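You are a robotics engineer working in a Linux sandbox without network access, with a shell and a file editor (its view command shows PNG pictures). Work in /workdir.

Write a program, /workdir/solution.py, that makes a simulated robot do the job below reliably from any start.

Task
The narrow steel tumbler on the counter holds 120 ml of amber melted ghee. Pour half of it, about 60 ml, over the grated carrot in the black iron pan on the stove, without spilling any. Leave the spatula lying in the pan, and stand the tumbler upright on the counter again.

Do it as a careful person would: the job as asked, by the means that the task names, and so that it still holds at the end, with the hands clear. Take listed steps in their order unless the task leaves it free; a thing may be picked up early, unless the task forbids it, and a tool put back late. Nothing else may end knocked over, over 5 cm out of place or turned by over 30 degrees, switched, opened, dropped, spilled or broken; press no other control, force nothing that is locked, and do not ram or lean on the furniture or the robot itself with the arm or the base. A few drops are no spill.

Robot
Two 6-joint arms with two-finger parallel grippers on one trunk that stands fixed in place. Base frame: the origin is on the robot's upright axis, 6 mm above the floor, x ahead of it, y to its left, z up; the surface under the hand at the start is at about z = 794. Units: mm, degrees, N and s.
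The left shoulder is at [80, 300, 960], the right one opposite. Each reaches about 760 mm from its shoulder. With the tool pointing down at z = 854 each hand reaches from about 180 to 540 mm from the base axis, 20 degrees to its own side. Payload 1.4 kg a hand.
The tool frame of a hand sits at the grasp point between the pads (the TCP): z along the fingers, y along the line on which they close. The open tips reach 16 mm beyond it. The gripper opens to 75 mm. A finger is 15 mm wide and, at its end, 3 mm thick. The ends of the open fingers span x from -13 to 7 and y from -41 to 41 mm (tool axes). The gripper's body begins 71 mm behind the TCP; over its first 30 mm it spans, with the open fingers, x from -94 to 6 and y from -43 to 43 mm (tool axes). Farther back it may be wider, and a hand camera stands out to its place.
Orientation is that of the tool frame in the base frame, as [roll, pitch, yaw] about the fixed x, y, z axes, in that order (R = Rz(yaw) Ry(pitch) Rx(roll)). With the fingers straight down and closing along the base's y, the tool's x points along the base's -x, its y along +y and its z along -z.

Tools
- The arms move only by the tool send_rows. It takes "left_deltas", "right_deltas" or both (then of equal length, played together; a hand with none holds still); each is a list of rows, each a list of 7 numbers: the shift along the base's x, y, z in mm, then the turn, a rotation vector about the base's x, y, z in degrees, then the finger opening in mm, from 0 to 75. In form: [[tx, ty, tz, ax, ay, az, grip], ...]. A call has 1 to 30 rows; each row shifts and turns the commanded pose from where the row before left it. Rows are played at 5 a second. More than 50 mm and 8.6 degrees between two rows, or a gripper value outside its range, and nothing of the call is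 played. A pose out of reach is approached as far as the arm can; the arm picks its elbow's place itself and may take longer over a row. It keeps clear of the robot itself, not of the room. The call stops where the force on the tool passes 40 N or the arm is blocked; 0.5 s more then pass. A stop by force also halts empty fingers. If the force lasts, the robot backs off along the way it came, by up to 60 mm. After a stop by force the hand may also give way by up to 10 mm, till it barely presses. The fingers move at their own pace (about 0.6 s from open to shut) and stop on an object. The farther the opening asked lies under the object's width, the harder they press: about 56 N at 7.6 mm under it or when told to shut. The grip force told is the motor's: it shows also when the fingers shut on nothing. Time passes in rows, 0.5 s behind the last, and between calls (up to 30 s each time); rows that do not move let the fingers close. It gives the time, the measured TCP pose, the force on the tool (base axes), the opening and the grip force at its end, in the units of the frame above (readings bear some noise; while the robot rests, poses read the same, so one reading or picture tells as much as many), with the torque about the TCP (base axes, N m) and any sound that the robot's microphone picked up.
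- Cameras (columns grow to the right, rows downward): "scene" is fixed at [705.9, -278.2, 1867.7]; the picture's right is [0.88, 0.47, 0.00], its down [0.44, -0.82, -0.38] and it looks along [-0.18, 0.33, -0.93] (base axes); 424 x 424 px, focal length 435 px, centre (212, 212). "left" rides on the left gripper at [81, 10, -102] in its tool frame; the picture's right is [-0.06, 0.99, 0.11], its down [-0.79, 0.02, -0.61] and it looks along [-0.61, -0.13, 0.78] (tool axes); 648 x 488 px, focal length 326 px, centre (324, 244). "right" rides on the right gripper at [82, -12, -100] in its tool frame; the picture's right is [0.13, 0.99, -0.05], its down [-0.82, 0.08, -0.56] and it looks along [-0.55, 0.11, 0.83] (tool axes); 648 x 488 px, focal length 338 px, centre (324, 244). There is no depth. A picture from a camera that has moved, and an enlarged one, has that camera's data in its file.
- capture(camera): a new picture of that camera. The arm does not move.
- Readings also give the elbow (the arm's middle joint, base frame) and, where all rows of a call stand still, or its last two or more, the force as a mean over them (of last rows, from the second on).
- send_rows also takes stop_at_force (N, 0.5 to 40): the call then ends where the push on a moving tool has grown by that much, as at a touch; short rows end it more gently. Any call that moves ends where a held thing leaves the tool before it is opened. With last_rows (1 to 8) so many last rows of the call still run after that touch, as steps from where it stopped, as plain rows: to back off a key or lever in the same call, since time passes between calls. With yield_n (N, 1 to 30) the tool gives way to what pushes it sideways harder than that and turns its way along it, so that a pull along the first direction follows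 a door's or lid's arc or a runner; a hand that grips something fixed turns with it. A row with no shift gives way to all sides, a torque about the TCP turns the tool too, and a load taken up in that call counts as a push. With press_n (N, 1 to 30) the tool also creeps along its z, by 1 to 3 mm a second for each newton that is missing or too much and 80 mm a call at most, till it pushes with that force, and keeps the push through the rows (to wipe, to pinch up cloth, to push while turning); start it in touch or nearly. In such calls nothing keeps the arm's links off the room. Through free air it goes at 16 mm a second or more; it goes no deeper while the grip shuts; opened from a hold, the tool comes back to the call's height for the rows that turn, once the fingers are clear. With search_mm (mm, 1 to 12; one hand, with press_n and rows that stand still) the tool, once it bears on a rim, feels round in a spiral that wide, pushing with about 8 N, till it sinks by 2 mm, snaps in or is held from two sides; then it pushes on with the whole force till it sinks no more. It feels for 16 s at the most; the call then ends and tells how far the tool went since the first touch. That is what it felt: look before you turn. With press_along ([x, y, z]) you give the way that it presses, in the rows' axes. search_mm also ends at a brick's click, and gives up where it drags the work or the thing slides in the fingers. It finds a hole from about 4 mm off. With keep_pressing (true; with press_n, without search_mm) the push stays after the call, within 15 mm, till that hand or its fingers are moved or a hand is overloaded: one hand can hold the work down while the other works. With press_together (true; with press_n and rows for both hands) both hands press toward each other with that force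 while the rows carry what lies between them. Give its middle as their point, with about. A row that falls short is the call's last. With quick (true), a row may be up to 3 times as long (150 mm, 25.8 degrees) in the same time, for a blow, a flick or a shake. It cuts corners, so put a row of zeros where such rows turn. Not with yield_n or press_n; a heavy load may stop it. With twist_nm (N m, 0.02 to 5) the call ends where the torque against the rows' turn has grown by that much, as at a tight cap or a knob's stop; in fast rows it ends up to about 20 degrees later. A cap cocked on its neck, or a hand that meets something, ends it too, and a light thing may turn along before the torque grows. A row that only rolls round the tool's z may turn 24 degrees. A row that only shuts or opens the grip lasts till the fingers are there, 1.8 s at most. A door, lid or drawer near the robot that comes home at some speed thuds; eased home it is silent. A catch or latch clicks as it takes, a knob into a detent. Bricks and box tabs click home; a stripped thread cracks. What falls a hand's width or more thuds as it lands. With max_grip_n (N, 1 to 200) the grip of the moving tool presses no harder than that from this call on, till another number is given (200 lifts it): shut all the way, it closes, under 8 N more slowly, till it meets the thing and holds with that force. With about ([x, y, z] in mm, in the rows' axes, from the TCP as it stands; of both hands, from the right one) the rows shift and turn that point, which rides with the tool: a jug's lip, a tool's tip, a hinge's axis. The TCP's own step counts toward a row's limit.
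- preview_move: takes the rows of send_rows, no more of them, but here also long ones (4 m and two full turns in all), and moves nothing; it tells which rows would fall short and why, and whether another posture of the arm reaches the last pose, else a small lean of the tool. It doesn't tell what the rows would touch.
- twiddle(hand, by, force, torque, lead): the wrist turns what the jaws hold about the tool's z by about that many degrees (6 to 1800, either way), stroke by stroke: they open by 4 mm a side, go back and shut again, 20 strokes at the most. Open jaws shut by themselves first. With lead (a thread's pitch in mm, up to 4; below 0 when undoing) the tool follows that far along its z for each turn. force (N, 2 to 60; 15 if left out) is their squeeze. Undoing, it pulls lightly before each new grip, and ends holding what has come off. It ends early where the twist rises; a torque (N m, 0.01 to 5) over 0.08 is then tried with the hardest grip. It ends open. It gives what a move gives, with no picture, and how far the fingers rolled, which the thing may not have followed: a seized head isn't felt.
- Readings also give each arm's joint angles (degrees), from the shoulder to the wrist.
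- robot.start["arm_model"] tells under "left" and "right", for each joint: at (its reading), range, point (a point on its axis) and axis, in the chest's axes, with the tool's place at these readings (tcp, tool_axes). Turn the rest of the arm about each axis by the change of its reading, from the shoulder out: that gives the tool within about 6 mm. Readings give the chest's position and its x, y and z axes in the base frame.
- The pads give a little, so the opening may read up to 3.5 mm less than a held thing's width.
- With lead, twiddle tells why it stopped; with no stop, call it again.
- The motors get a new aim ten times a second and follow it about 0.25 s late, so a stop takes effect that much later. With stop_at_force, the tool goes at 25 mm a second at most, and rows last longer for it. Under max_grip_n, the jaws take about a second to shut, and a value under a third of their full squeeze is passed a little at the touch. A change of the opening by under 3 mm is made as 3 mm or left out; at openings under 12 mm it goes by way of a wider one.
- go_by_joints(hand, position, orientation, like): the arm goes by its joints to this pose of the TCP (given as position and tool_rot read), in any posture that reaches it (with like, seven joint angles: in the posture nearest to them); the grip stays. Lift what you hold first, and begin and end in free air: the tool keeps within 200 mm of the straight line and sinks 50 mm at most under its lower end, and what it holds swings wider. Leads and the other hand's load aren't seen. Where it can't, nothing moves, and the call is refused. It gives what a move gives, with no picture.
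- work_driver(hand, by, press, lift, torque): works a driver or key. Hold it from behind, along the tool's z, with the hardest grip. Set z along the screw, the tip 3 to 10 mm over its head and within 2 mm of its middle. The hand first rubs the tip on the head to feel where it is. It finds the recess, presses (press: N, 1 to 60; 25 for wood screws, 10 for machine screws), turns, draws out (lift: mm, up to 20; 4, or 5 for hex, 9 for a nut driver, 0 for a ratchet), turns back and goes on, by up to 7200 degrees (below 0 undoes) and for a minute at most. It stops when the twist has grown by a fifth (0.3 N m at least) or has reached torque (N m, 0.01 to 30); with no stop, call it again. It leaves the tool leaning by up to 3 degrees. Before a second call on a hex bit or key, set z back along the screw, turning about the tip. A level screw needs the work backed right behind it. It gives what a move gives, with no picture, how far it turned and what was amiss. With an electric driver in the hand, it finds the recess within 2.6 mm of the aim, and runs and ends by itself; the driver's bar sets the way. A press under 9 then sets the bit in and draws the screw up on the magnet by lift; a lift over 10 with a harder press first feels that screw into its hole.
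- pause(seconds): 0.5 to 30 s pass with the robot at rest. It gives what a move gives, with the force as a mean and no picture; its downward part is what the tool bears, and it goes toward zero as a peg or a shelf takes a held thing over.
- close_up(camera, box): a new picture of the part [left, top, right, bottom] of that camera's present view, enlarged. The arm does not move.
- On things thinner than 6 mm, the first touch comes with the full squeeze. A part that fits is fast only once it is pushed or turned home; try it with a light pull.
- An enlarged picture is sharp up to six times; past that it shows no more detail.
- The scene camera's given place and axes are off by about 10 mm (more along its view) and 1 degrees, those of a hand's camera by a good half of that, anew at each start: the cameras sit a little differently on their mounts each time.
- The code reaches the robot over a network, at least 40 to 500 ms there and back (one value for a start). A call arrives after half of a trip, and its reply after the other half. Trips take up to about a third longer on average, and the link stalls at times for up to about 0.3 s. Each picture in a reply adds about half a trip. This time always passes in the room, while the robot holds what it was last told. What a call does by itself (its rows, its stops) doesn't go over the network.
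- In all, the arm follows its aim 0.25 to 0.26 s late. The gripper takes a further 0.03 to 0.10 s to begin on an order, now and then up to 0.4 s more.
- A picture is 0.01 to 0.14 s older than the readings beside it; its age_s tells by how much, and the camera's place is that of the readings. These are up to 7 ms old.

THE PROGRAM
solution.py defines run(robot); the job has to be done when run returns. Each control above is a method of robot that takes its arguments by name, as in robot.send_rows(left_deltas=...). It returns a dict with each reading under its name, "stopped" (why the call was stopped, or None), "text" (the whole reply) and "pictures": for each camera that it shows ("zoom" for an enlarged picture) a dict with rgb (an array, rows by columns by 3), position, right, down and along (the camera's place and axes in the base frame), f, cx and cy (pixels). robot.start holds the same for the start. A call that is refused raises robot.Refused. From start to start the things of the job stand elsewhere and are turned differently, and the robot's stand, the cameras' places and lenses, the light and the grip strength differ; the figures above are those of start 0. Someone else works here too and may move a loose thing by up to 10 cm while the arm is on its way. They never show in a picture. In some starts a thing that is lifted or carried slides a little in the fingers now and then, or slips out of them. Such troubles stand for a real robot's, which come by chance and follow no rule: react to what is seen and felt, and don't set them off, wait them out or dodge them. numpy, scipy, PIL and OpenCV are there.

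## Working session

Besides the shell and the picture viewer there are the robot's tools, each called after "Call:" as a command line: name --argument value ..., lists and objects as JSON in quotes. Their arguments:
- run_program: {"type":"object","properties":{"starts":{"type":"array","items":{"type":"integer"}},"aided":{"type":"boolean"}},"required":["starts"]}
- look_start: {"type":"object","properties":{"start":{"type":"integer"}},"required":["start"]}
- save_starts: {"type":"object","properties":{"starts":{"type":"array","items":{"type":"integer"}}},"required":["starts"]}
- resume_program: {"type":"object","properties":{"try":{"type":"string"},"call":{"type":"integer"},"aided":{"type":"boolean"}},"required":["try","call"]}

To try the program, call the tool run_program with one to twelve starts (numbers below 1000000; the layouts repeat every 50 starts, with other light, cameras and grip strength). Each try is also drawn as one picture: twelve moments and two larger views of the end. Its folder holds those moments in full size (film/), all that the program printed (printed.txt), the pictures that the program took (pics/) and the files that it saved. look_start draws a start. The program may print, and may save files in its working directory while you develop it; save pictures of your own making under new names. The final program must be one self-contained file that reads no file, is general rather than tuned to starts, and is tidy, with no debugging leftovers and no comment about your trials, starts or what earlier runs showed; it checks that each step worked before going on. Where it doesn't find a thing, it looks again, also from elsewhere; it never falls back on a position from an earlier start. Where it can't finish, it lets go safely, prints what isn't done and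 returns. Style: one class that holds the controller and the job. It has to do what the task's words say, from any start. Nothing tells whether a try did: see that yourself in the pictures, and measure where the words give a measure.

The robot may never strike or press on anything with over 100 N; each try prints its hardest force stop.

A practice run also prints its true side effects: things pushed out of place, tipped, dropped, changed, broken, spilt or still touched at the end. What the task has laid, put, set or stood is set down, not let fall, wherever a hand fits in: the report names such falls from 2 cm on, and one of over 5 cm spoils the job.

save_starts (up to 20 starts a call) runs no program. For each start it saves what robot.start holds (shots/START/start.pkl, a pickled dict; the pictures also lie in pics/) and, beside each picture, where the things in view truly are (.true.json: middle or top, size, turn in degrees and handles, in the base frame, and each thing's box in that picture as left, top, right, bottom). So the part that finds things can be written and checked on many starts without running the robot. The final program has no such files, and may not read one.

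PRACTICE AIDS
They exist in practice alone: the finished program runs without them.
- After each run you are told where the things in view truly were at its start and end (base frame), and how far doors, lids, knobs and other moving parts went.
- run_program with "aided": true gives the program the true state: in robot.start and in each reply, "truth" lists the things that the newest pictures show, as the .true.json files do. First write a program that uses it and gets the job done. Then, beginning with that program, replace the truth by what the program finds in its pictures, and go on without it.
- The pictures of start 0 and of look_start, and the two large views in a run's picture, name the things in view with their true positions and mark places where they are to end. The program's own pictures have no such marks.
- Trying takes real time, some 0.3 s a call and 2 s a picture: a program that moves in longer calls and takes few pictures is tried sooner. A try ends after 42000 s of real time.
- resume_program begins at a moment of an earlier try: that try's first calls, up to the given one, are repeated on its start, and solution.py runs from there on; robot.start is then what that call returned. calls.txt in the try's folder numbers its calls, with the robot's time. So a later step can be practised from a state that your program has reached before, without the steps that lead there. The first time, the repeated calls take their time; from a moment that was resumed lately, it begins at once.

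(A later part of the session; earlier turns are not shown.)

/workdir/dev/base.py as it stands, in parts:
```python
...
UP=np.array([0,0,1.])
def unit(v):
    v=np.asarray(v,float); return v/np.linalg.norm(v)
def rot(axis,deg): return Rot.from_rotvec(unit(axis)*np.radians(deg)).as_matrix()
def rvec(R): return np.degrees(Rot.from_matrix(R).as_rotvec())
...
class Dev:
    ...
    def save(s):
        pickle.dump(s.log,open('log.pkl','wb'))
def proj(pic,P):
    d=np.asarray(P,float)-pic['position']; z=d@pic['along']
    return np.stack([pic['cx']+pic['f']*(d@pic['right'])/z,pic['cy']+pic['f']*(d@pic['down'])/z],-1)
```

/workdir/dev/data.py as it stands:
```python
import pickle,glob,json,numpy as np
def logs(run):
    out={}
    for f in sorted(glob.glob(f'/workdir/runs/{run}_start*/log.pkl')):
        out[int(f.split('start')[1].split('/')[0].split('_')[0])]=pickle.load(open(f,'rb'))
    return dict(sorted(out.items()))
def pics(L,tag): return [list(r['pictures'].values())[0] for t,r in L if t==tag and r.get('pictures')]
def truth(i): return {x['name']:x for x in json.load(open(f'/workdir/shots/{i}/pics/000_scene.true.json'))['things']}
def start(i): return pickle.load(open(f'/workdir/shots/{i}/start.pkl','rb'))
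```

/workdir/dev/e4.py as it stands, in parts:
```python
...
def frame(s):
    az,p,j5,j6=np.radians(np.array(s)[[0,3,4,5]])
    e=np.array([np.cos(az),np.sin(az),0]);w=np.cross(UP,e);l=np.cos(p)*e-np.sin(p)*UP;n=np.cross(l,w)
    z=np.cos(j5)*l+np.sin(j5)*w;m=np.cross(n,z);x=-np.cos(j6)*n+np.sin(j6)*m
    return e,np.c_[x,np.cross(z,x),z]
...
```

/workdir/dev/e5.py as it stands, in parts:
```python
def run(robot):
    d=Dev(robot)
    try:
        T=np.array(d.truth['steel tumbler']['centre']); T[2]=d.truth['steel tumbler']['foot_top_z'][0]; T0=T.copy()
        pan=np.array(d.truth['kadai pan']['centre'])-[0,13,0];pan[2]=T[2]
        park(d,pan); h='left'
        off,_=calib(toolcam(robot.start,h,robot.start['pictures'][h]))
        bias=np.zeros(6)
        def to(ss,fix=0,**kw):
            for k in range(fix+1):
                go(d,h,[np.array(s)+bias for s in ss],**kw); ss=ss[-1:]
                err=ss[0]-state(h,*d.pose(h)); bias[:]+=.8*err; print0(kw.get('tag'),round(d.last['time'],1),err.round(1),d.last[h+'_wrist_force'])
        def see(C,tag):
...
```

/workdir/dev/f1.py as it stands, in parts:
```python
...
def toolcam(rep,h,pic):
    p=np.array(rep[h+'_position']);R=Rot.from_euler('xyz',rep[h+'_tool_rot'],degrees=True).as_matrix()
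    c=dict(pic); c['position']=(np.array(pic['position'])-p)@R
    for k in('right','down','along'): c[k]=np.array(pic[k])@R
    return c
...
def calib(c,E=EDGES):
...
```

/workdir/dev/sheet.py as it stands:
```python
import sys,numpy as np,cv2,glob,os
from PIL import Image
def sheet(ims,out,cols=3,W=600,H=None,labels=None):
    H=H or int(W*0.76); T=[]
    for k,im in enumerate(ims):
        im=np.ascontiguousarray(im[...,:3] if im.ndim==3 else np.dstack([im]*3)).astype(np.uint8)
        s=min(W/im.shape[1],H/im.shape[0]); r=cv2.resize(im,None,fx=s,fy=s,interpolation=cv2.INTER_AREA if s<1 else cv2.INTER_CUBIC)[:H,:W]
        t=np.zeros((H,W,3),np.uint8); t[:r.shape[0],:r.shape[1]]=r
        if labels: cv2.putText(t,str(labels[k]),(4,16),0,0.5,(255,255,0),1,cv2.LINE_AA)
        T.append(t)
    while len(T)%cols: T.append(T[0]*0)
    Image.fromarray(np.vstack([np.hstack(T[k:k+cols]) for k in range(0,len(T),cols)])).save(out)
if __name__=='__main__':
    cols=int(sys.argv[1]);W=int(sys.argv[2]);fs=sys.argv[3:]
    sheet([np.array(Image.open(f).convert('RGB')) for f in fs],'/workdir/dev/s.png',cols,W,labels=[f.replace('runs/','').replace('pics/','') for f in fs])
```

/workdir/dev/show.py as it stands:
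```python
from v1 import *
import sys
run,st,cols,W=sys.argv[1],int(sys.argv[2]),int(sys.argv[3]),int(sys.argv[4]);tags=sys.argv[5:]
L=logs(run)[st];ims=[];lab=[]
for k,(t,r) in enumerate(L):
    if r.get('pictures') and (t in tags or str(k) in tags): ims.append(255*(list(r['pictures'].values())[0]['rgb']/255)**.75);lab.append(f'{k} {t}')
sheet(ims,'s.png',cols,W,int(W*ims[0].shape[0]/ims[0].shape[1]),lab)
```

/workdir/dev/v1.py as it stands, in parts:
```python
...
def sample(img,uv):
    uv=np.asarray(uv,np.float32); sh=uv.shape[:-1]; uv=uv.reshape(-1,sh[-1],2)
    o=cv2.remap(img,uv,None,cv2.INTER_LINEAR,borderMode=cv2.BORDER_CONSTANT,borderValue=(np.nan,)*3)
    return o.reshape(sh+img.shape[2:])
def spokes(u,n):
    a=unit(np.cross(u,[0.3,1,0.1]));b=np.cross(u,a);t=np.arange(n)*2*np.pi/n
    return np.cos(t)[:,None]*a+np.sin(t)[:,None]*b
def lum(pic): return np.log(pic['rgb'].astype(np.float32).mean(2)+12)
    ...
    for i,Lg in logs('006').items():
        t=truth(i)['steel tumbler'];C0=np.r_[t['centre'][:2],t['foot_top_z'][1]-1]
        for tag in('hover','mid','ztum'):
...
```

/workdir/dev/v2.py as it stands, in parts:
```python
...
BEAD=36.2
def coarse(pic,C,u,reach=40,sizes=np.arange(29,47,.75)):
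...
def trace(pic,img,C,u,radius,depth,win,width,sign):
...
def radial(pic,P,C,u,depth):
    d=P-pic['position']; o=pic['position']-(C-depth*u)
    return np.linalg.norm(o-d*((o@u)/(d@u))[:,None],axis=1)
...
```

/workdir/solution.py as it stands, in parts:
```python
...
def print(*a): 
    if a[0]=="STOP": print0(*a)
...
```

View /workdir/dev/s.png

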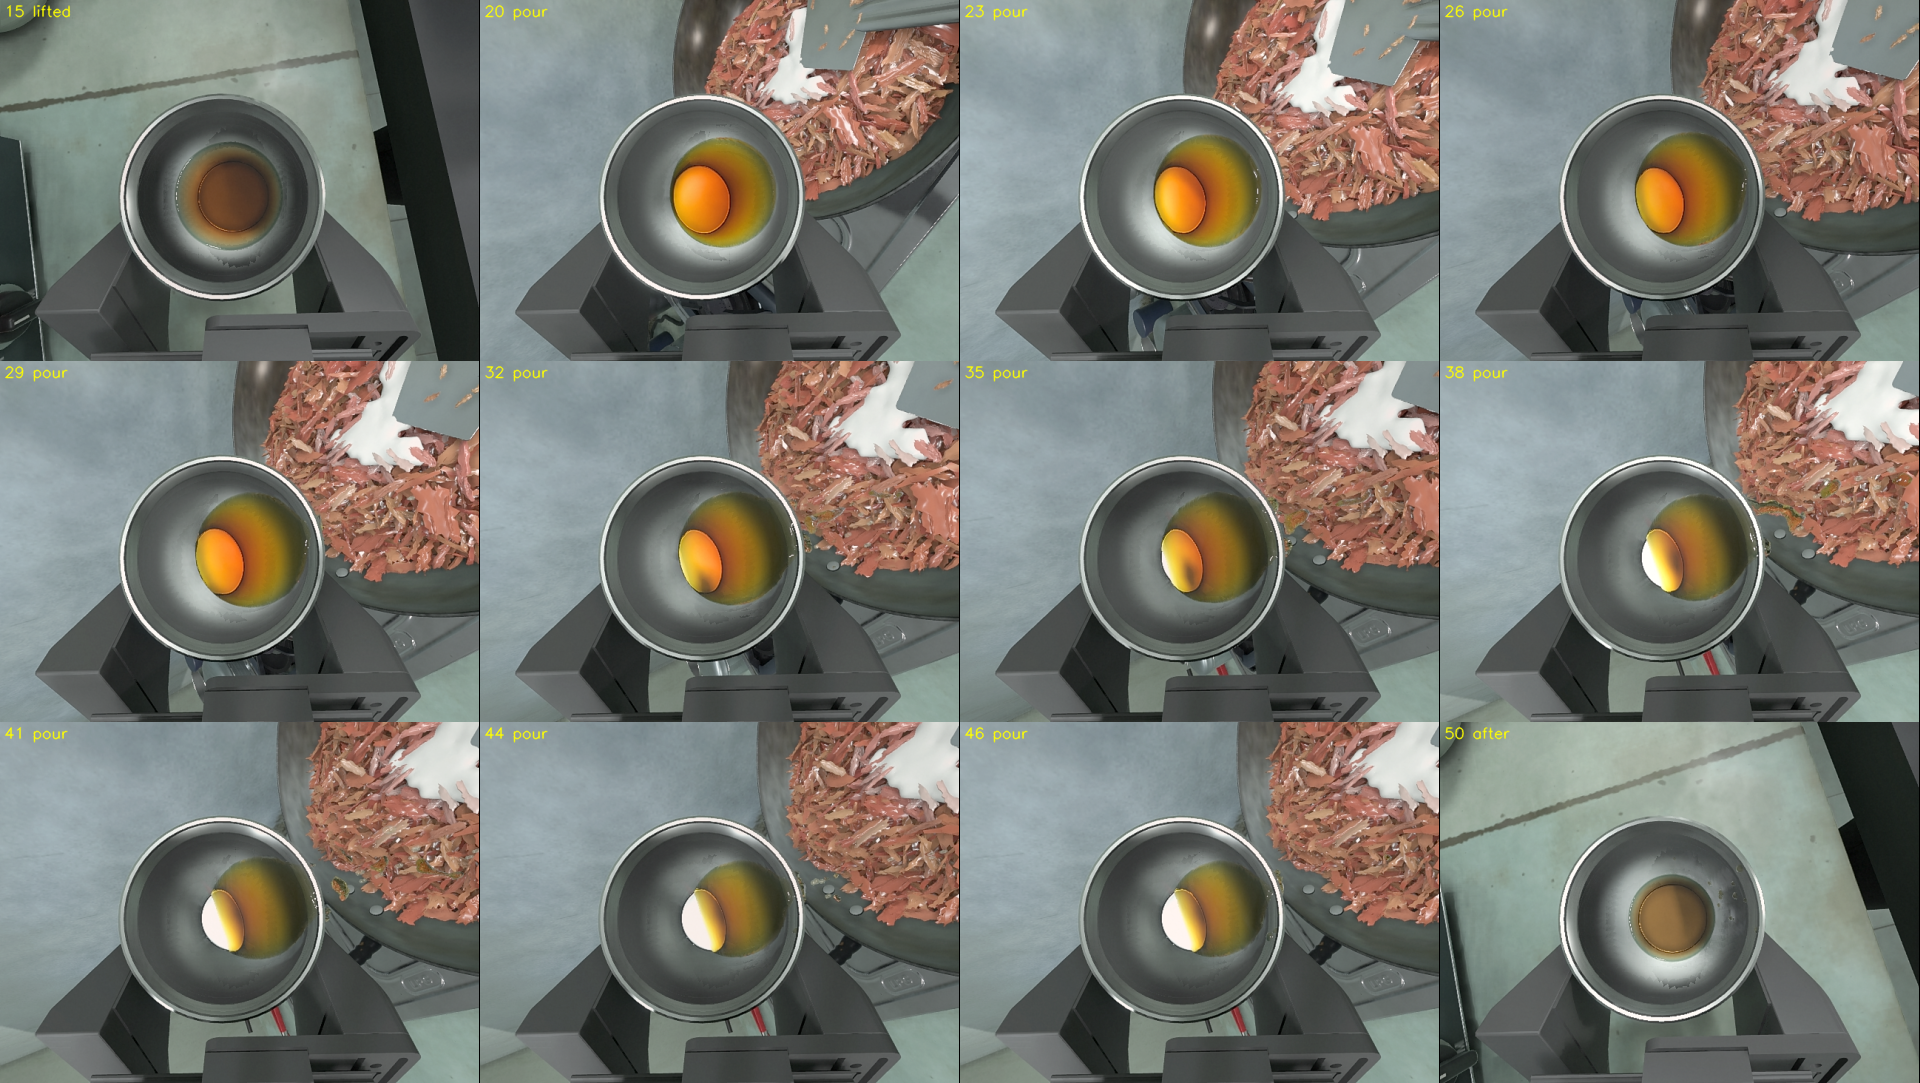

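```bash
cd /workdir/dev; cat > t4.py <<'E'
from v1 import *
L=logs('007')[10]
for k,(t,r) in enumerate(L):
    if 'left_position' in r and 12<k<51:
        tr={x['name']:x for x in r.get('truth') or []}
        extra=[l for l in r['text'].split('\n') if not l.startswith(('left_','right_','chest','time'))]
        print(k,t,r['left_joint angles'],extra)
    elif r.get('pictures') and t in('pour','after','lifted'):
        tr={x['name']:x for x in r.get('truth') or []}
        print('    ',[(n[6:9],tr[n]['centre'],tr[n]['tilt']) for n in('steel tumbler','steel spatula') if n in tr])
print(L[0][1]['arm_model']['left']['range'])
E
python3 t4.py; python3 show.py 007 10 4 424 zpour
```

```text
13 lift [27.1, 16.8, 0.0, 114.2, 34.0, 48.4, 114.7] ["left joints allow a turn about the tool's z of: [240.0, 0.0]"]
14 lift [27.2, 15.5, 0.0, 113.6, 34.4, 48.4, 114.7] ["left joints allow a turn about the tool's z of: [240.0, 0.0]"]
     [('tum', [342.0, 2.0, 924.0], 1), ('spa', [570.0, 6.0, 1030.0], 9)]
16 carry [5.3, 48.5, 0.0, 16.1, 72.2, 71.1, 112.9] ["left hand out of reach, approached as far as the arm can: row 28 (row 28: the arm can't take that pose from this posture; short by 13.0 mm and 2.0 degrees)", "left joints allow a turn about the tool's z of: [0.0, 0.0]"]
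17 carry [6.0, 49.4, 0.0, 14.3, 71.0, 73.5, 113.0] ["left hand out of reach, approached as far as the arm can: row 2 (row 2: the arm can't take that pose from this posture; short by 12.0 mm and 2.0 degrees)", "left joints allow a turn about the tool's z of: [0.0, 0.0]"]
18 carry [7.6, 49.8, 0.0, 14.8, 66.9, 77.7, 113.7] ["left hand out of reach, approached as far as the arm can: row 3 (row 3: the arm can't take that pose from this posture; short by 10.0 mm and 2.0 degrees)", "left joints allow a turn about the tool's z of: [0.0, 0.0]"]
19 tilt52 [9.4, 50.9, 0.0, 14.1, 64.3, 82.3, 114.8] ["left hand out of reach, approached as far as the arm can: row 6 (row 6: the arm can't take that pose from this posture; short by 6.0 mm and 1.0 degrees)", "left joints allow a turn about the tool's z of: [0.0, 0.0]"]
     [('tum', [661.0, 146.0, 1131.0], 43), ('spa', [570.0, 6.0, 1030.0], 9)]
22 tilt55 [13.4, 52.7, 0.0, 13.9, 58.4, 95.3, 116.9] ["left joints allow a turn about the tool's z of: [0.0, 0.0]"]
     [('tum', [683.0, 137.0, 1131.0], 51), ('spa', [570.0, 6.0, 1030.0], 9)]
25 tilt58 [14.7, 53.1, 0.0, 14.8, 56.8, 101.8, 117.1] ["left joints allow a turn about the tool's z of: [0.0, 0.0]"]
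     [('tum', [689.0, 140.0, 1126.0], 54), ('spa', [570.0, 6.0, 1030.0], 9)]
28 tilt60 [14.9, 53.1, 0.0, 14.9, 56.7, 102.6, 117.0] ['left hand out of reach, approached as far as the arm can: row 2 (row 2: joint 6 at its end (1 is at the shoulder); short by 4.0 mm and 1.0 degrees)', "left joints allow a turn about the tool's z of: [0.0, 0.0]"]
     [('tum', [689.0, 141.0, 1127.0], 55), ('spa', [570.0, 6.0, 1030.0], 9)]
31 tilt62 [16.7, 53.4, 0.0, 14.4, 56.1, 109.8, 116.9] ["left joints allow a turn about the tool's z of: [0.0, 0.0]"]
     [('tum', [690.0, 142.0, 1131.0], 59), ('spa', [570.0, 6.0, 1030.0], 9)]
34 tilt64 [17.4, 53.0, 0.0, 15.1, 55.7, 113.4, 116.7] ["left joints allow a turn about the tool's z of: [0.0, 0.0]"]
     [('tum', [689.0, 145.0, 1132.0], 61), ('spa', [570.0, 6.0, 1030.0], 9)]
37 tilt66 [18.5, 52.8, 0.0, 15.2, 55.2, 117.9, 116.4] ["left joints allow a turn about the tool's z of: [0.0, 0.0]"]
     [('tum', [688.0, 146.0, 1138.0], 64), ('spa', [570.0, 6.0, 1030.0], 9)]
40 tilt68 [19.9, 52.7, 0.0, 15.0, 54.8, 122.4, 116.7] ["left joints allow a turn about the tool's z of: [0.0, 0.0]"]
     [('tum', [685.0, 145.0, 1146.0], 67), ('spa', [570.0, 6.0, 1030.0], 9)]
43 pause [19.9, 52.6, 0.0, 15.2, 54.7, 122.4, 116.7] []
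     [('tum', [685.0, 145.0, 1146.0], 67), ('spa', [570.0, 6.0, 1030.0], 9)]
45 stop [19.9, 52.6, 0.0, 15.2, 54.7, 122.4, 116.7] ['left hand out of reach, approached as far as the arm can: row 1 (row 1: joint 6 at its end (1 is at the shoulder); short by 8.0 mm and 2.0 degrees)', "left joints allow a turn about the tool's z of: [0.0, 0.0]"]
     [('tum', [685.0, 145.0, 1146.0], 67), ('spa', [570.0, 6.0, 1030.0], 9)]
47 back [21.7, 11.0, 0.0, 78.3, 62.7, 62.3, 99.8] ["left joints allow a turn about the tool's z of: [220.0, -10.0]"]
48 back [35.8, 20.5, 0.0, 115.4, 17.8, 60.4, 104.8] ["left joints allow a turn about the tool's z of: [230.0, -10.0]"]
49 back [25.3, 20.1, 0.0, 118.0, 26.4, 46.3, 105.0] ["left joints allow a turn about the tool's z of: [230.0, -10.0]"]
     [('tum', [339.0, 9.0, 887.0], 4), ('spa', [571.0, 6.0, 1030.0], 9)]
[[-148.0, 173.0], [-88.0, 118.0], [0.0, 0.0], [2.0, 175.0], [-88.0, 88.0], [2.0, 178.0], [-118.0, 118.0]]
```

View /workdir/dev/s.png

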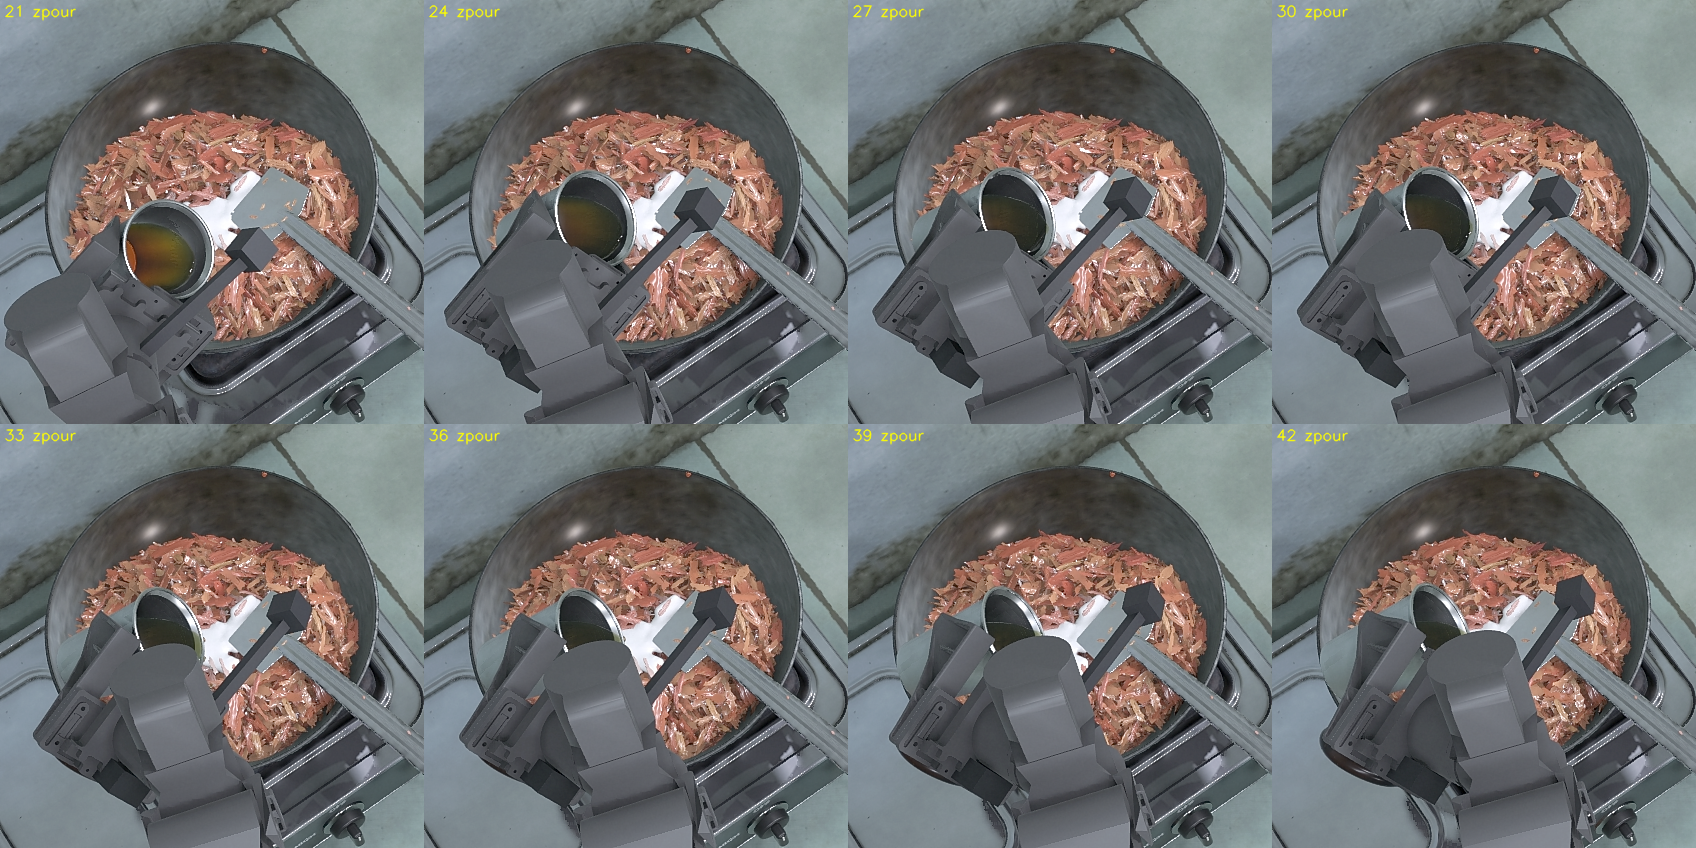

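```bash
cd /workdir/dev; cat > t5.py <<'E'
from v1 import *
exec(open('e4.py').read())
D=[]
for run in('003','004','005','006','007'):
    for i,L in logs(run).items():
        for t,r in L:
            if 'left_position' in r:
                for h in('left','right'):
                    D.append((h,np.array(r[h+'_joint angles'])[[0,1,3,4,5,6]],np.array(r[h+'_position']),Rot.from_euler('xyz',r[h+'_tool_rot'],degrees=True).as_matrix(),i))
D=list({(d[0],tuple(d[1].round())):d for d in D}.values());print(len(D))
def f(x,h,q):
    bx,by,bz,out,l1,l2,l3,wx,wz,o2,o3=x[:11]
    a2=np.radians(q[1]+o2);a3=a2+np.radians(q[2]+o3);p=q[1]+q[2]+q[3]-90+x[11]
    e,R=frame([-q[0],0,0,p,q[4]-90,-q[5]]);p=np.radians(p)
    W=np.array([bx,by*(1 if h=='left' else -1),bz])+e*(out+l1*np.sin(a2)+l2*np.sin(a3)+l3*np.cos(p))+UP*(l1*np.cos(a2)+l2*np.cos(a3)-l3*np.sin(p))
    return W-R@[wx,0,wz],R
def res(x): return np.array([np.r_[a-p,rvec(b@R.T)*3] for h,q,p,R,i in D for a,b in[f(x,h,q)]]).ravel()
x0=[60,300,960,20,264,252.2,74,-44,-166.3,0,-13.6,0]
print(res(x0).reshape(-1,6).std(0))
r=least_squares(res,x0);print(r.x,r.fun.reshape(-1,6).std(0),np.abs(r.fun).reshape(-1,6).max(0))
E
python3 t5.py
```

```text
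79
[  0.37 170.59   0.31  32.93   0.17 127.3 ]
[ 215.5   284.05  950.6  -169.09  289.36  247.78  127.9   -56.83 -153.78   -1.19  -17.96    1.66] [ 31.94 141.04   6.24  32.     1.23 127.45] [100.66 503.21  27.45 224.99   6.07 477.29]
```

```bash
cd /workdir/dev; cat > t6.py <<'E'
from v2 import *
from f1 import toolcam,calib
U=np.array([1,0,-1])/2**.5; A_=np.array([1,0,1])/2**.5
L=logs('007')[10];ims=[]
for k,(t,r) in enumerate(L):
    if k in(12,23,44,50):
        im=r['pictures']['left']['rgb'][150:380,200:450];f=im.astype(np.float32)+6
        Y=np.log((f[...,0]+f[...,1])/2/f[...,2])
        ims.append((255*(im/255)**.6,np.clip(60+Y*400,0,255)))
        if k in(12,44): 
            x=315 if k==12 else 350
            print(k);print(r['pictures']['left']['rgb'][178:206,x-2:x+3].mean(1).T.round().astype(int))
sheet([a for a,b in ims]+[b for a,b in ims],'s.png',4,480,442)
E
python3 t6.py
```

```text
12
[[40 44 47 51 55 60 66 70 76 78 82 84 88 86 45 40 43 50 57 62 64 82 87 86 86 84 82 81]
 [44 47 51 55 60 64 71 75 81 84 88 91 94 93 52 48 52 57 62 65 65 80 82 78 76 72 68 66]
 [42 46 49 53 57 62 68 72 78 80 84 86 90 88 46 40 42 46 49 49 46 57 57 52 49 45 42 40]]
44
[[ 61  60  60  63  67  70  73  75  78  72  70  67  64  66  68  70  72  75  78  81  83  86  89  95  97 100 103 103]
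 [ 65  65  65  68  72  76  79  81  83  77  74  71  68  70  71  72  73  75  77  79  80  82  84  89  90  91  93  91]
 [ 63  62  62  65  70  73  76  77  75  65  58  51  45  44  42  41  40  39  39  39  38  37  36  37  35  35  35  32]]
```

View /workdir/dev/s.png

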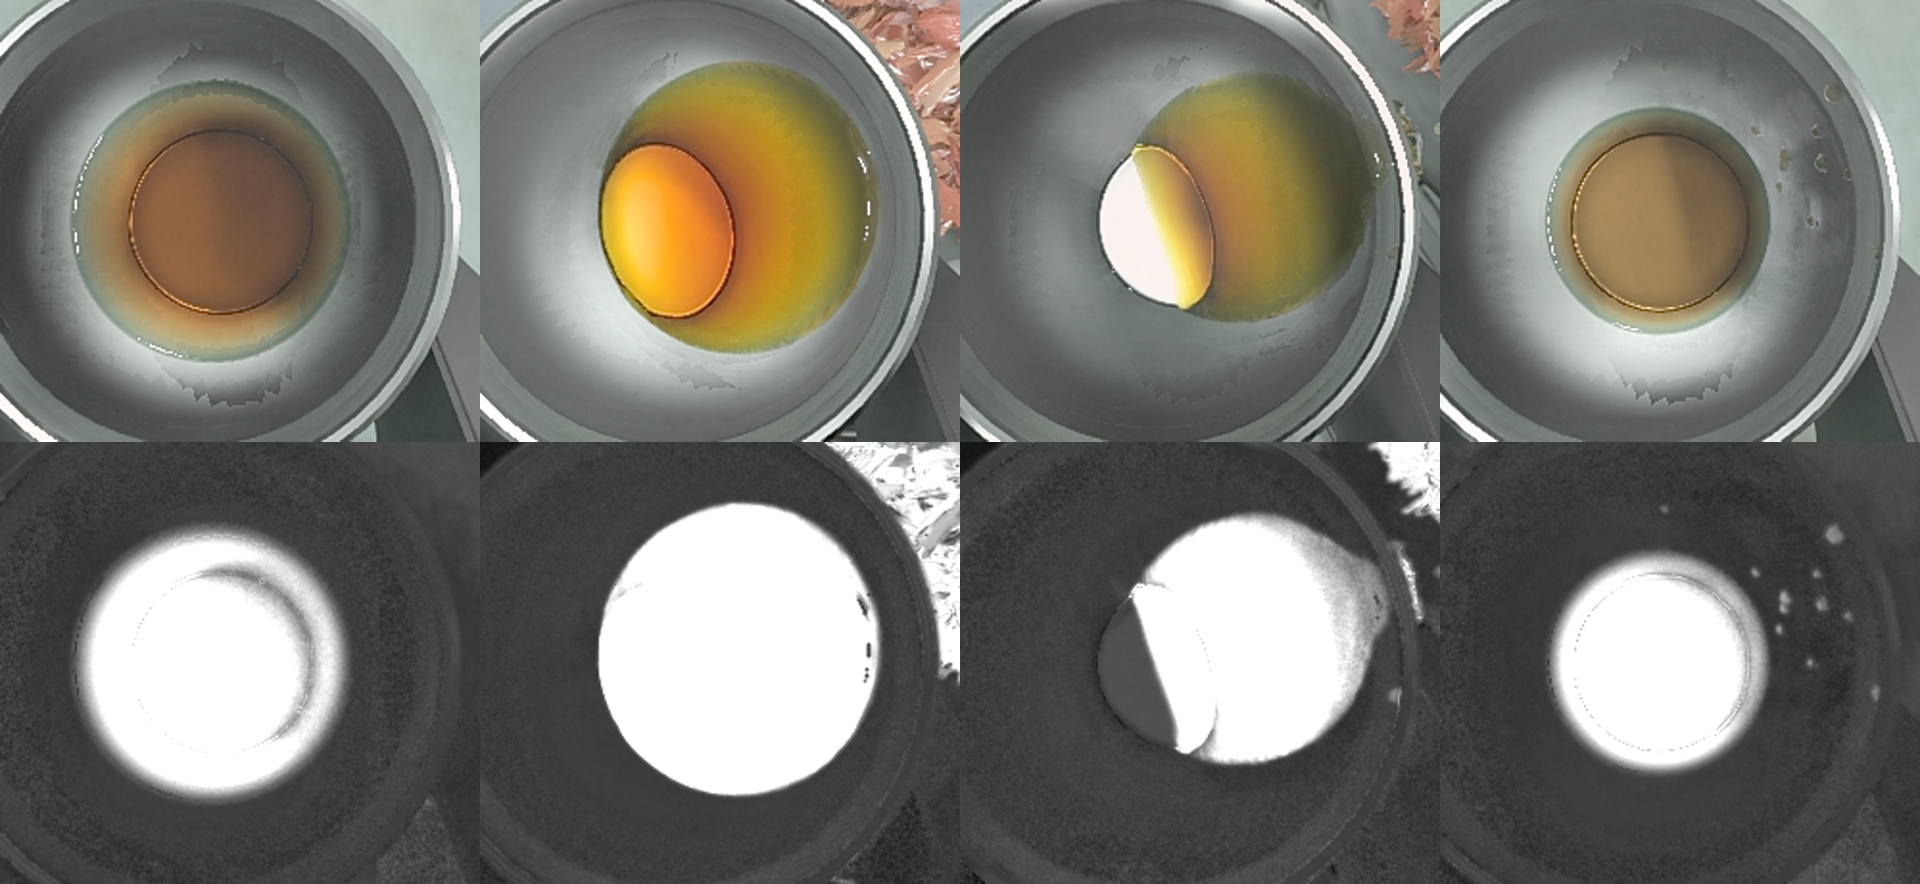

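```bash
cd /workdir/dev; sed -i "s/frame(\[-q\[0\]/frame([-q[0]*(1 if h=='left' else -1)/" t5.py; python3 t5.py
cat > v3.py <<'E'
from v2 import *
from f1 import toolcam,calib
U=np.array([1,0,-1])/2**.5; A_=np.array([1,0,1])/2**.5
G=dict(r0=25.2,r1=33.2,D=96.,fl=5.)
def rays(pic,uv):
    return pic['along']+((uv[...,:1]-pic['cx'])*pic['right']+(uv[...,1:]-pic['cy'])*pic['down'])/pic['f']
def shore(pic,C,u,level):
    f=pic['rgb'].astype(np.float32)+6; Y=cv2.GaussianBlur(np.log((f[...,0]+f[...,1])/2/f[...,2]),(0,0),.8)
    S=spokes(u,120);inside=cv2.fillPoly(np.zeros(Y.shape,np.uint8),[proj(pic,C+34.5*S).round().astype(np.int32)],1)>0
    v=Y[inside];lo=np.percentile(v,15);Y-=np.median(v[v<lo+.1])
    m=cv2.morphologyEx(((Y>.13)&inside).astype(np.uint8),cv2.MORPH_OPEN,np.ones((3,3)))
    cs=max(cv2.findContours(m,cv2.RETR_EXTERNAL,cv2.CHAIN_APPROX_NONE)[0],key=cv2.contourArea)[::2,0]
    mid=cs.mean(0);cs=cs[cv2.erode(inside.astype(np.uint8),np.ones((7,7)))[cs[:,1],cs[:,0]]>0]
    n=cs-mid;n/=np.linalg.norm(n,axis=1)[:,None]
    if not level: return cs+.3*n
    t=np.arange(-3,9,.25);pr=sample(np.log(f.mean(2)),cs[:,None]+t[:,None]*n[:,None]);pr=gaussian_filter1d(pr,2.5,axis=1,order=1)
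    return cs+t[6+pr[:,6:-6].argmax(1)][:,None]*n
def onwall(pic,uv,C,u):
    d=rays(pic,uv);o=pic['position']-(C-G['D']*u);k=(G['r1']-G['r0'])/(G['D']-G['fl'])
    d=d/(d@u)[:,None]; p0=o-d*(o@u); dl=d-u
    a=(dl*dl).sum(1)-k*k;b=(p0*dl).sum(1)-k*G['r0'];c=(p0*p0).sum(1)-G['r0']**2
    h=np.where(c<0,0,c/(-b+np.sqrt(np.maximum(b*b-a*c,0))))
    return p0+h[:,None]*d,h
def volume(tilt,h0):
    z=np.arange(.25,G['D']-G['fl'],.5);r=G['r0']+(G['r1']-G['r0'])*z/(G['D']-G['fl'])
    x=np.clip((z-h0)/max(np.tan(np.radians(tilt)),.02)/r,-1,1)
    return (r*r*(np.arccos(x)-x*np.sqrt(1-x*x))).sum()*.5/1000
def upright(pic,C,u0):
    L=lum(pic); S=spokes(u0,4); x=np.r_[C,0,0,45,0]; E=pic['position']+rays(pic,shore(pic,C,u0,True))
    un=lambda x:(x[:3],unit(u0+np.radians(x[3])*S[0]+np.radians(x[4])*S[1]))
    for wr,wb in((3,0),(1.5,3),(1,1.5)):
        C,u=un(x);P,s=trace(pic,L,C,u,BEAD,0,wr,.6,1); P=P[s>.05]; Q=np.zeros((0,3))
        if wb: Q,s=trace(pic,L,C,u,25+x[6],G['D']-.32*x[5],wb,.55,-1); Q=Q[(s>.03)&(radial(pic,Q,C,u,5)<31)]
        def res(x):
            C,u=un(x); return np.r_[(radial(pic,P,C,u,0)-BEAD)/.3,(radial(pic,E,C,u,G['D']-x[5])-G['r0']-(G['r1']-G['r0'])*x[5]/(G['D']-G['fl']))/.3,(radial(pic,Q,C,u,G['D']-.32*x[5])-25-x[6])/.4,x[3:5]/5,x[6]*.1]
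        r=least_squares(res,x,loss='cauchy' if wb else 'soft_l1'); x=r.x
    return *un(x),x[5],x[6],(np.abs(r.fun)<1.7).mean()
def tilted(pic,C,u,g0):
    uv=shore(pic,C,u,False);P,h=onwall(pic,uv,C,u);P=P[h<80];S=spokes(g0,4)
    gg=lambda x:unit(g0+x[0]*S[0]+x[1]*S[1])
    r=least_squares(lambda x:(P@gg(x)-x[2])/.5,[0,0,np.median(P@g0)],loss='soft_l1');g=gg(r.x);t=np.degrees(np.arccos(g@u))
    return t,volume(t,r.x[2]/(g@u)),r.fun.std()*.5,r.x[2]-((G['D']-G['fl'])*(g@u)-G['r1']*np.sin(np.radians(t)))
if __name__=='__main__':
  for run in('007','006'):
   for i,Lg in logs(run).items():
    C=None
    for k,(t,r) in enumerate(Lg):
        if 'left_position' in r: last=r
        for h in('left','right'):
          if h in r.get('pictures',{}) and k and t not in('end',):
            c=toolcam(last,h,r['pictures'][h]);c['position']=c['position']+calib(toolcam(Lg[0][1],h,Lg[0][1]['pictures'][h]))[0]
            R=Rot.from_euler('xyz',last[h+'_tool_rot'],degrees=True).as_matrix();tr={x['name']:x for x in r['truth']}['steel tumbler']
            if t!='pour':
                C,s=coarse(c,(np.array(tr['centre'])+UP*48-last[h+'_position'])@R if t in('look','hover','mid') else U*39,U);C,u,hh,dr,q=upright(c,C,U)
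                print(i,k,t,np.array([C@A_,C[1],C@U]),np.degrees([u@A_,u[1]]),'h %.1f V %.1f dr %.2f q %.2f'%(hh,volume(0,hh),dr,q))
            else: print(k,t,tr['tilt'],'read %.1f'%np.degrees(np.arccos(R[2]@u)),np.array(tilted(c,C,u,R[2])))
E
python3 v3.py
```

```text
79
[ 46.07  60.74   0.31  29.88  16.6  137.37]
[ 61.19 296.1  968.72  29.67 258.81 243.05 133.63 -42.47 -98.53  -0.18 -12.12  -0.11] [ 40.88  52.72   6.95  29.96  16.63 137.35] [225.53 238.83  13.81 195.06 128.48 475.27]
10 4 look [ 38.71   1.69 -43.21] [-3.52 -1.09] h 50.7 V 120.1 dr -0.63 q 0.78
10 6 look [37.23  1.08 -3.59] [-3.82  0.5 ] h 50.5 V 119.5 dr -0.66 q 0.85
10 8 look [24.28 -1.19 20.44] [-3.8   1.03] h 50.8 V 120.5 dr -0.52 q 0.91
10 10 open [-4.2   0.4  37.54] [-3.69 -0.  ] h 50.7 V 119.9 dr -0.55 q 0.89
10 12 shut [-4.31 -0.59 37.61] [-3.6  -0.25] h 50.7 V 120.1 dr -0.53 q 0.88
10 15 lifted [-4.44 -0.97 37.34] [-3.65 -0.78] h 51.1 V 121.1 dr -0.51 q 0.89
20 pour 43 read 41.8 [ 41.29 118.76   0.33  -9.49]
23 pour 51 read 49.3 [ 49.06 117.41   0.36  -3.11]
26 pour 54 read 52.5 [ 50.93 118.97   0.43  -1.13]
29 pour 55 read 53.1 [ 51.9  118.19   0.5   -0.48]
32 pour 59 read 57.2 [ 55.69 111.15   0.66   1.3 ]
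35 pour 61 read 59.2 [58.85 98.77  0.9   1.67]
38 pour 64 read 62.0 [62.65 84.01  0.73  2.35]
41 pour 67 read 64.3 [65.19 71.58  0.78  2.25]
44 pour 67 read 64.3 [65.18 61.53  0.52  0.15]
46 pour 67 read 64.3 [65.12 60.62  0.48 -0.1 ]
10 50 after [-4.15  0.13 38.14] [-3.37  0.18] h 28.6 V 63.0 dr -0.45 q 0.91
10 52 down [-4.84 -0.04 37.78] [-3.76 -0.04] h 29.0 V 63.9 dr -0.35 q 0.90
10 54 down [-5.14 -0.3  37.91] [-3.71  0.03] h 29.0 V 63.8 dr -0.33 q 0.88
10 56 down [-4.62 -0.32 37.89] [-3.72  0.02] h 29.0 V 63.9 dr -0.34 q 0.88
10 58 down [-4.66 -0.53 38.18] [-3.72 -0.01] h 28.9 V 63.8 dr -0.33 q 0.89
10 60 down [-4.78 -0.34 37.86] [-3.73  0.02] h 29.1 V 64.1 dr -0.33 q 0.91
10 62 down [-4.71 -0.04 37.98] [-3.59 -0.01] h 29.1 V 64.0 dr -0.33 q 0.90
10 64 free [-0.78 -2.38 36.52] [-1.11 -1.16] h 29.4 V 64.8 dr -0.32 q 0.91
5 8 hover [ 38.68   1.79 -40.52] [-0.74 -0.71] h 50.3 V 119.0 dr -0.67 q 0.80
5 10 mid [53.45  0.19  4.5 ] [-0.66 -0.52] h 51.0 V 120.9 dr -0.70 q 0.83
10 8 hover [ 37.23   2.46 -34.43] [-3.55 -1.12] h 50.7 V 120.2 dr -0.56 q 0.82
10 10 mid [50.71  3.98 14.42] [-3.92 -0.21] h 51.0 V 121.0 dr -0.68 q 0.89
13 8 hover [ 36.25  -1.97 -43.2 ] [-0.96 -3.01] h 51.1 V 121.2 dr -0.56 q 0.82
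13 10 mid [51.63 -5.2   4.23] [-1.53 -2.4 ] h 51.0 V 121.0 dr -0.73 q 0.88
14 8 hover [ 41.51   7.89 -41.02] [-0.27  2.43] h 50.7 V 120.2 dr -0.44 q 0.85
14 10 mid [53.75  7.14  5.4 ] [-0.54  2.82] h 50.9 V 120.5 dr -0.54 q 0.92
24 8 hover [ 41.74   2.47 -38.6 ] [-1.68  2.69] h 50.5 V 119.6 dr -0.81 q 0.77
24 10 mid [54.71  5.74  8.11] [-1.47  2.96] h 51.1 V 121.1 dr -0.42 q 0.84
32 8 hover [ 36.66  -1.24 -38.46] [-1.6  -1.06] h 50.8 V 120.4 dr -0.42 q 0.77
32 10 mid [51.55  1.04  6.21] [-4.6  -1.69] h 47.1 V 110.1 dr 1.67 q 0.64
33 8 hover [ 45.11   4.73 -35.93] [-2.6   2.75] h 50.5 V 119.7 dr -0.65 q 0.89
33 10 mid [57.46  6.75  9.21] [-8.73  2.04] h 39.6 V 90.5 dr -2.12 q 0.67
36 9 hover [ 29.73 -10.34 -36.61] [-1.34  1.85] h 50.5 V 119.6 dr -0.41 q 0.87
36 11 mid [ 30.73 -13.5  -17.83] [ 0.49 -8.34] h 54.0 V 129.4 dr -2.09 q 0.65
```

```bash
cd /workdir/dev; python3 - <<'E'
s=open('t5.py').read()
s=s.replace("e,R=frame([-q[0]*(1 if h=='left' else -1),0,0,p,q[4]-90,-q[5]])","m=1 if h=='left' else -1;e,R=frame([-q[0]*m,0,0,p,(q[4]-90)*m,-q[5]*m])")
s+="\nfor h in('left','right'):\n    m=start(5)['arm_model'][h];print(m['range'],m['axis'])\nprint(np.array([start(i)['chest position'] for i in range(40)]).std(0))"
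open('t5.py','w').write(s)
E
python3 t5.py
```

```text
79
[0.37 0.28 0.31 0.12 0.17 0.15]
[  59.98  300.01  959.9    19.83  264.13  252.27   74.05  -44.06 -166.22    0.04  -13.79   -0.  ] [0.22 0.24 0.27 0.12 0.17 0.15] [0.47 0.64 0.64 0.27 0.53 0.36]
[[-148.0, 173.0], [-88.0, 118.0], [0.0, 0.0], [2.0, 175.0], [-88.0, 88.0], [2.0, 178.0], [-118.0, 118.0]] [[0.0, 0.0, -1.0], [0.0001, 1.0, 0.0], [0.0, 0.0, 0.0], [0.0001, 1.0, 0.0], [0.0001, 1.0, 0.0], [1.0, -0.0001, 0.0059], [-0.0059, -0.0081, 1.0]]
[[-148.0, 173.0], [-88.0, 118.0], [0.0, 0.0], [2.0, 175.0], [-88.0, 88.0], [2.0, 178.0], [-118.0, 118.0]] [[0.0, 0.0, 1.0], [0.8832, 0.469, 0.0], [0.0, 0.0, 0.0], [0.8832, 0.469, 0.0], [0.8832, 0.469, 0.0], [-0.4689, 0.8829, -0.0246], [0.0144, -0.0202, -0.9997]]
[0.1  0.11 0.11]
```

```bash
cd /workdir/dev; cat > t7.py <<'E'
from v1 import *
im=np.full((900,1500,3),255,np.uint8);D={}
px=lambda v:(int(560-v[1]),int(200-v[0]))
for i in range(40):
    g=truth(i);Ry=rot(UP,g['kadai pan']['yaw']+90);C=np.array(g['kadai pan']['centre'])+Ry@[0,-13,0];C[2]=g['steel tumbler']['foot_top_z'][0]
    for n,t in g.items():
        v=(np.array(t['centre'])-C)@Ry;D.setdefault(n,[]).append(np.r_[v[:2],t['size'][:2],t['foot_top_z'][1]-C[2],(t['yaw']-g['kadai pan']['yaw'])%180])
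        if 'lid' in n or 'stove' in n or 'support' in n: continue
        if 'spat' in n or 'spoon' in n:
            a=(rot(UP,t['yaw'])[:,0]@Ry)*t['size'][0]/2;cv2.line(im,px(v-a),px(v+a),(0,150,0),1)
        else: cv2.circle(im,px(v),int(t['size'][1]/2),(255,0,0) if 'tumb' in n else (0,0,200) if 'milk' in n else (120,120,120),1)
        if 'tumb' in n: cv2.putText(im,str(i),px(v+[-4,7,0]),0,.4,(0,0,0),1)
    for y in(300,-300): cv2.putText(im,str(i),px((np.array([60,y,0])-C)@Ry+[100,0,0]),0,.35,(200,0,200),1)
for n,v in D.items(): print(n,len(v),np.mean(v,0).round(),np.std(v,0).round(1))
Image.fromarray(im).save('s.png')
E
python3 t7.py
```

```text
Traceback (most recent call last):
  File "/workdir/dev/t7.py", line 7, in <module>
    v=(np.array(t['centre'])-C)@Ry;D.setdefault(n,[]).append(np.r_[v[:2],t['size'][:2],t['foot_top_z'][1]-C[2],(t['yaw']-g['kadai pan']['yaw'])%180])
                                                                         ~^^^^^^^^
KeyError: 'size'
```

View /workdir/dev/s.png

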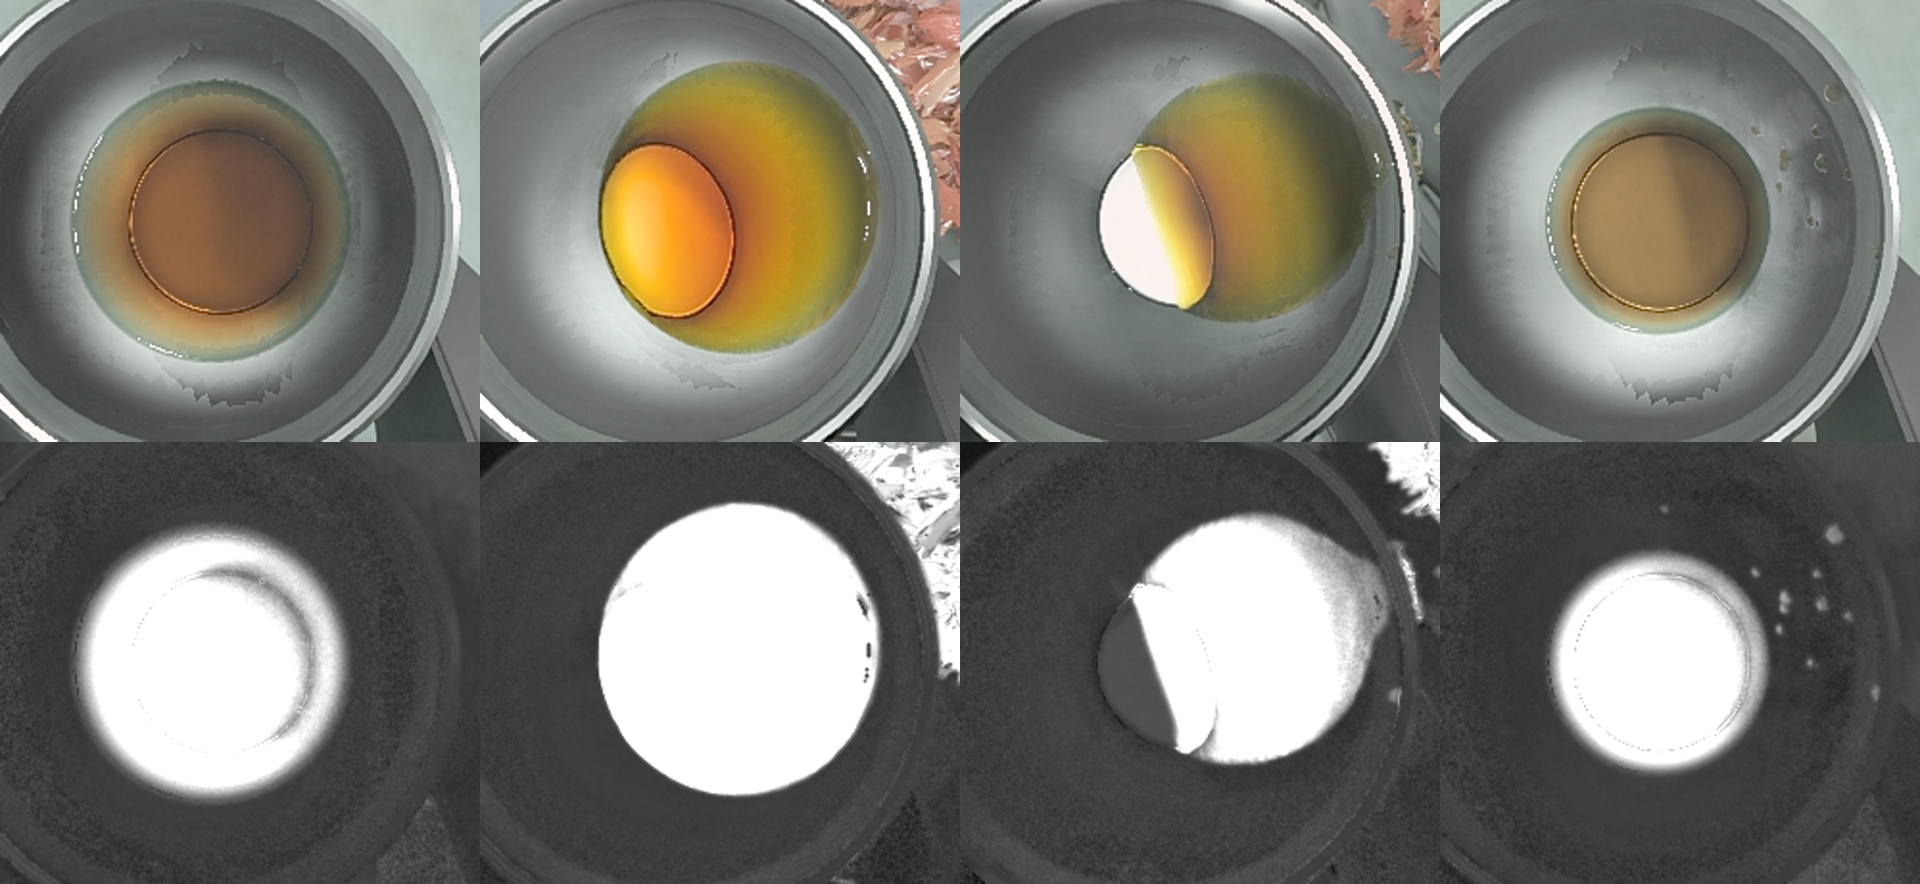

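```bash
cd /workdir/dev; sed -i "s/    for n,t in g.items():/    for n,t in [x for x in g.items() if 'size' in x[1]]:/" t7.py; python3 t7.py
```

```text
steel tumbler 40 [-383. -159.   74.   72.   99.   88.] [50.5 89.2  0.   0.   0.5 49.6]
kadai pan 40 [ -0.  13. 331. 303. 275.   0.] [0.  0.  0.  0.  0.5 0. ]
teaspoon 40 [-308. -383.  140.   29.   14.   75.] [89.1 55.6  0.   0.   0.4 35. ]
steel sugar bowl 40 [-251. -500.   86.   84.   36.   53.] [80.  44.1  0.   0.   0.5 65.3]
steel milk pot 37 [-120. -340.  166.  162.  103.   89.] [89.  34.8  0.   0.   0.4 61.5]
cardamom canister lid 31 [-125. -614.   63.   63.   61.    0.] [75.3 41.4  0.   0.   0.5  0. ]
cardamom canister 30 [-126. -613.   56.   56.   55.    0.] [74.9 41.7  0.   0.   0.3  0. ]
gas stove 35 [-14. 221. 747. 342.  96.   0.] [1.1 0.4 0.  0.  0.  0. ]
steel spatula 34 [-156.  -59.  298.   70.  246.  101.] [0.5 0.9 0.  0.  0.  0.2]
pan support 23 [ -0. 296. 210. 218. 128.   0.] [  1.4 195.8   0.    0.    1.7   0. ]
drip ring 22 [ -0. 406. 159. 159. 100.   0.] [ 1.8 88.7  0.   0.   0.5  0. ]
burner head 10 [ -0. 383.  80.  80. 117.   0.] [  1.6 127.7   0.    0.    0.    0. ]
steel cashew bowl 36 [-276. -610.   86.   84.   36.    1.] [76.3 41.1  0.   0.   0.5  5.9]
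ghee canister lid 36 [ -78. -511.   87.   87.   82.   54.] [84.2 39.1  0.   0.   0.5 66.6]
ghee canister 34 [ -84. -515.   80.   80.   75.   53.] [82.3 36.2  0.   0.   0.2 66.5]
sugar canister lid 6 [ -11. -444.  117.  117.  126.  102.] [18.6 22.   0.   0.   0.5 55.6]
sugar canister 7 [ -12. -442.  110.  110.  120.   93.] [17.3 20.8  0.   0.   0.  56.2]
steel raisin bowl 25 [-271. -693.   86.   84.   36.    0.] [68.3 44.2  0.   0.   0.4  0. ]
steel serving bowl 8 [-151. -748.  190.  185.   66.    0.] [79.6 47.6  0.   0.   0.   0. ]
serving spoon 1 [-139. -839.  268.   57.   22.   89.] [0. 0. 0. 0. 0. 0.]
pestle 1 [ -37. -689.  151.   39.  169.   45.] [0. 0. 0. 0. 0. 0.]
```

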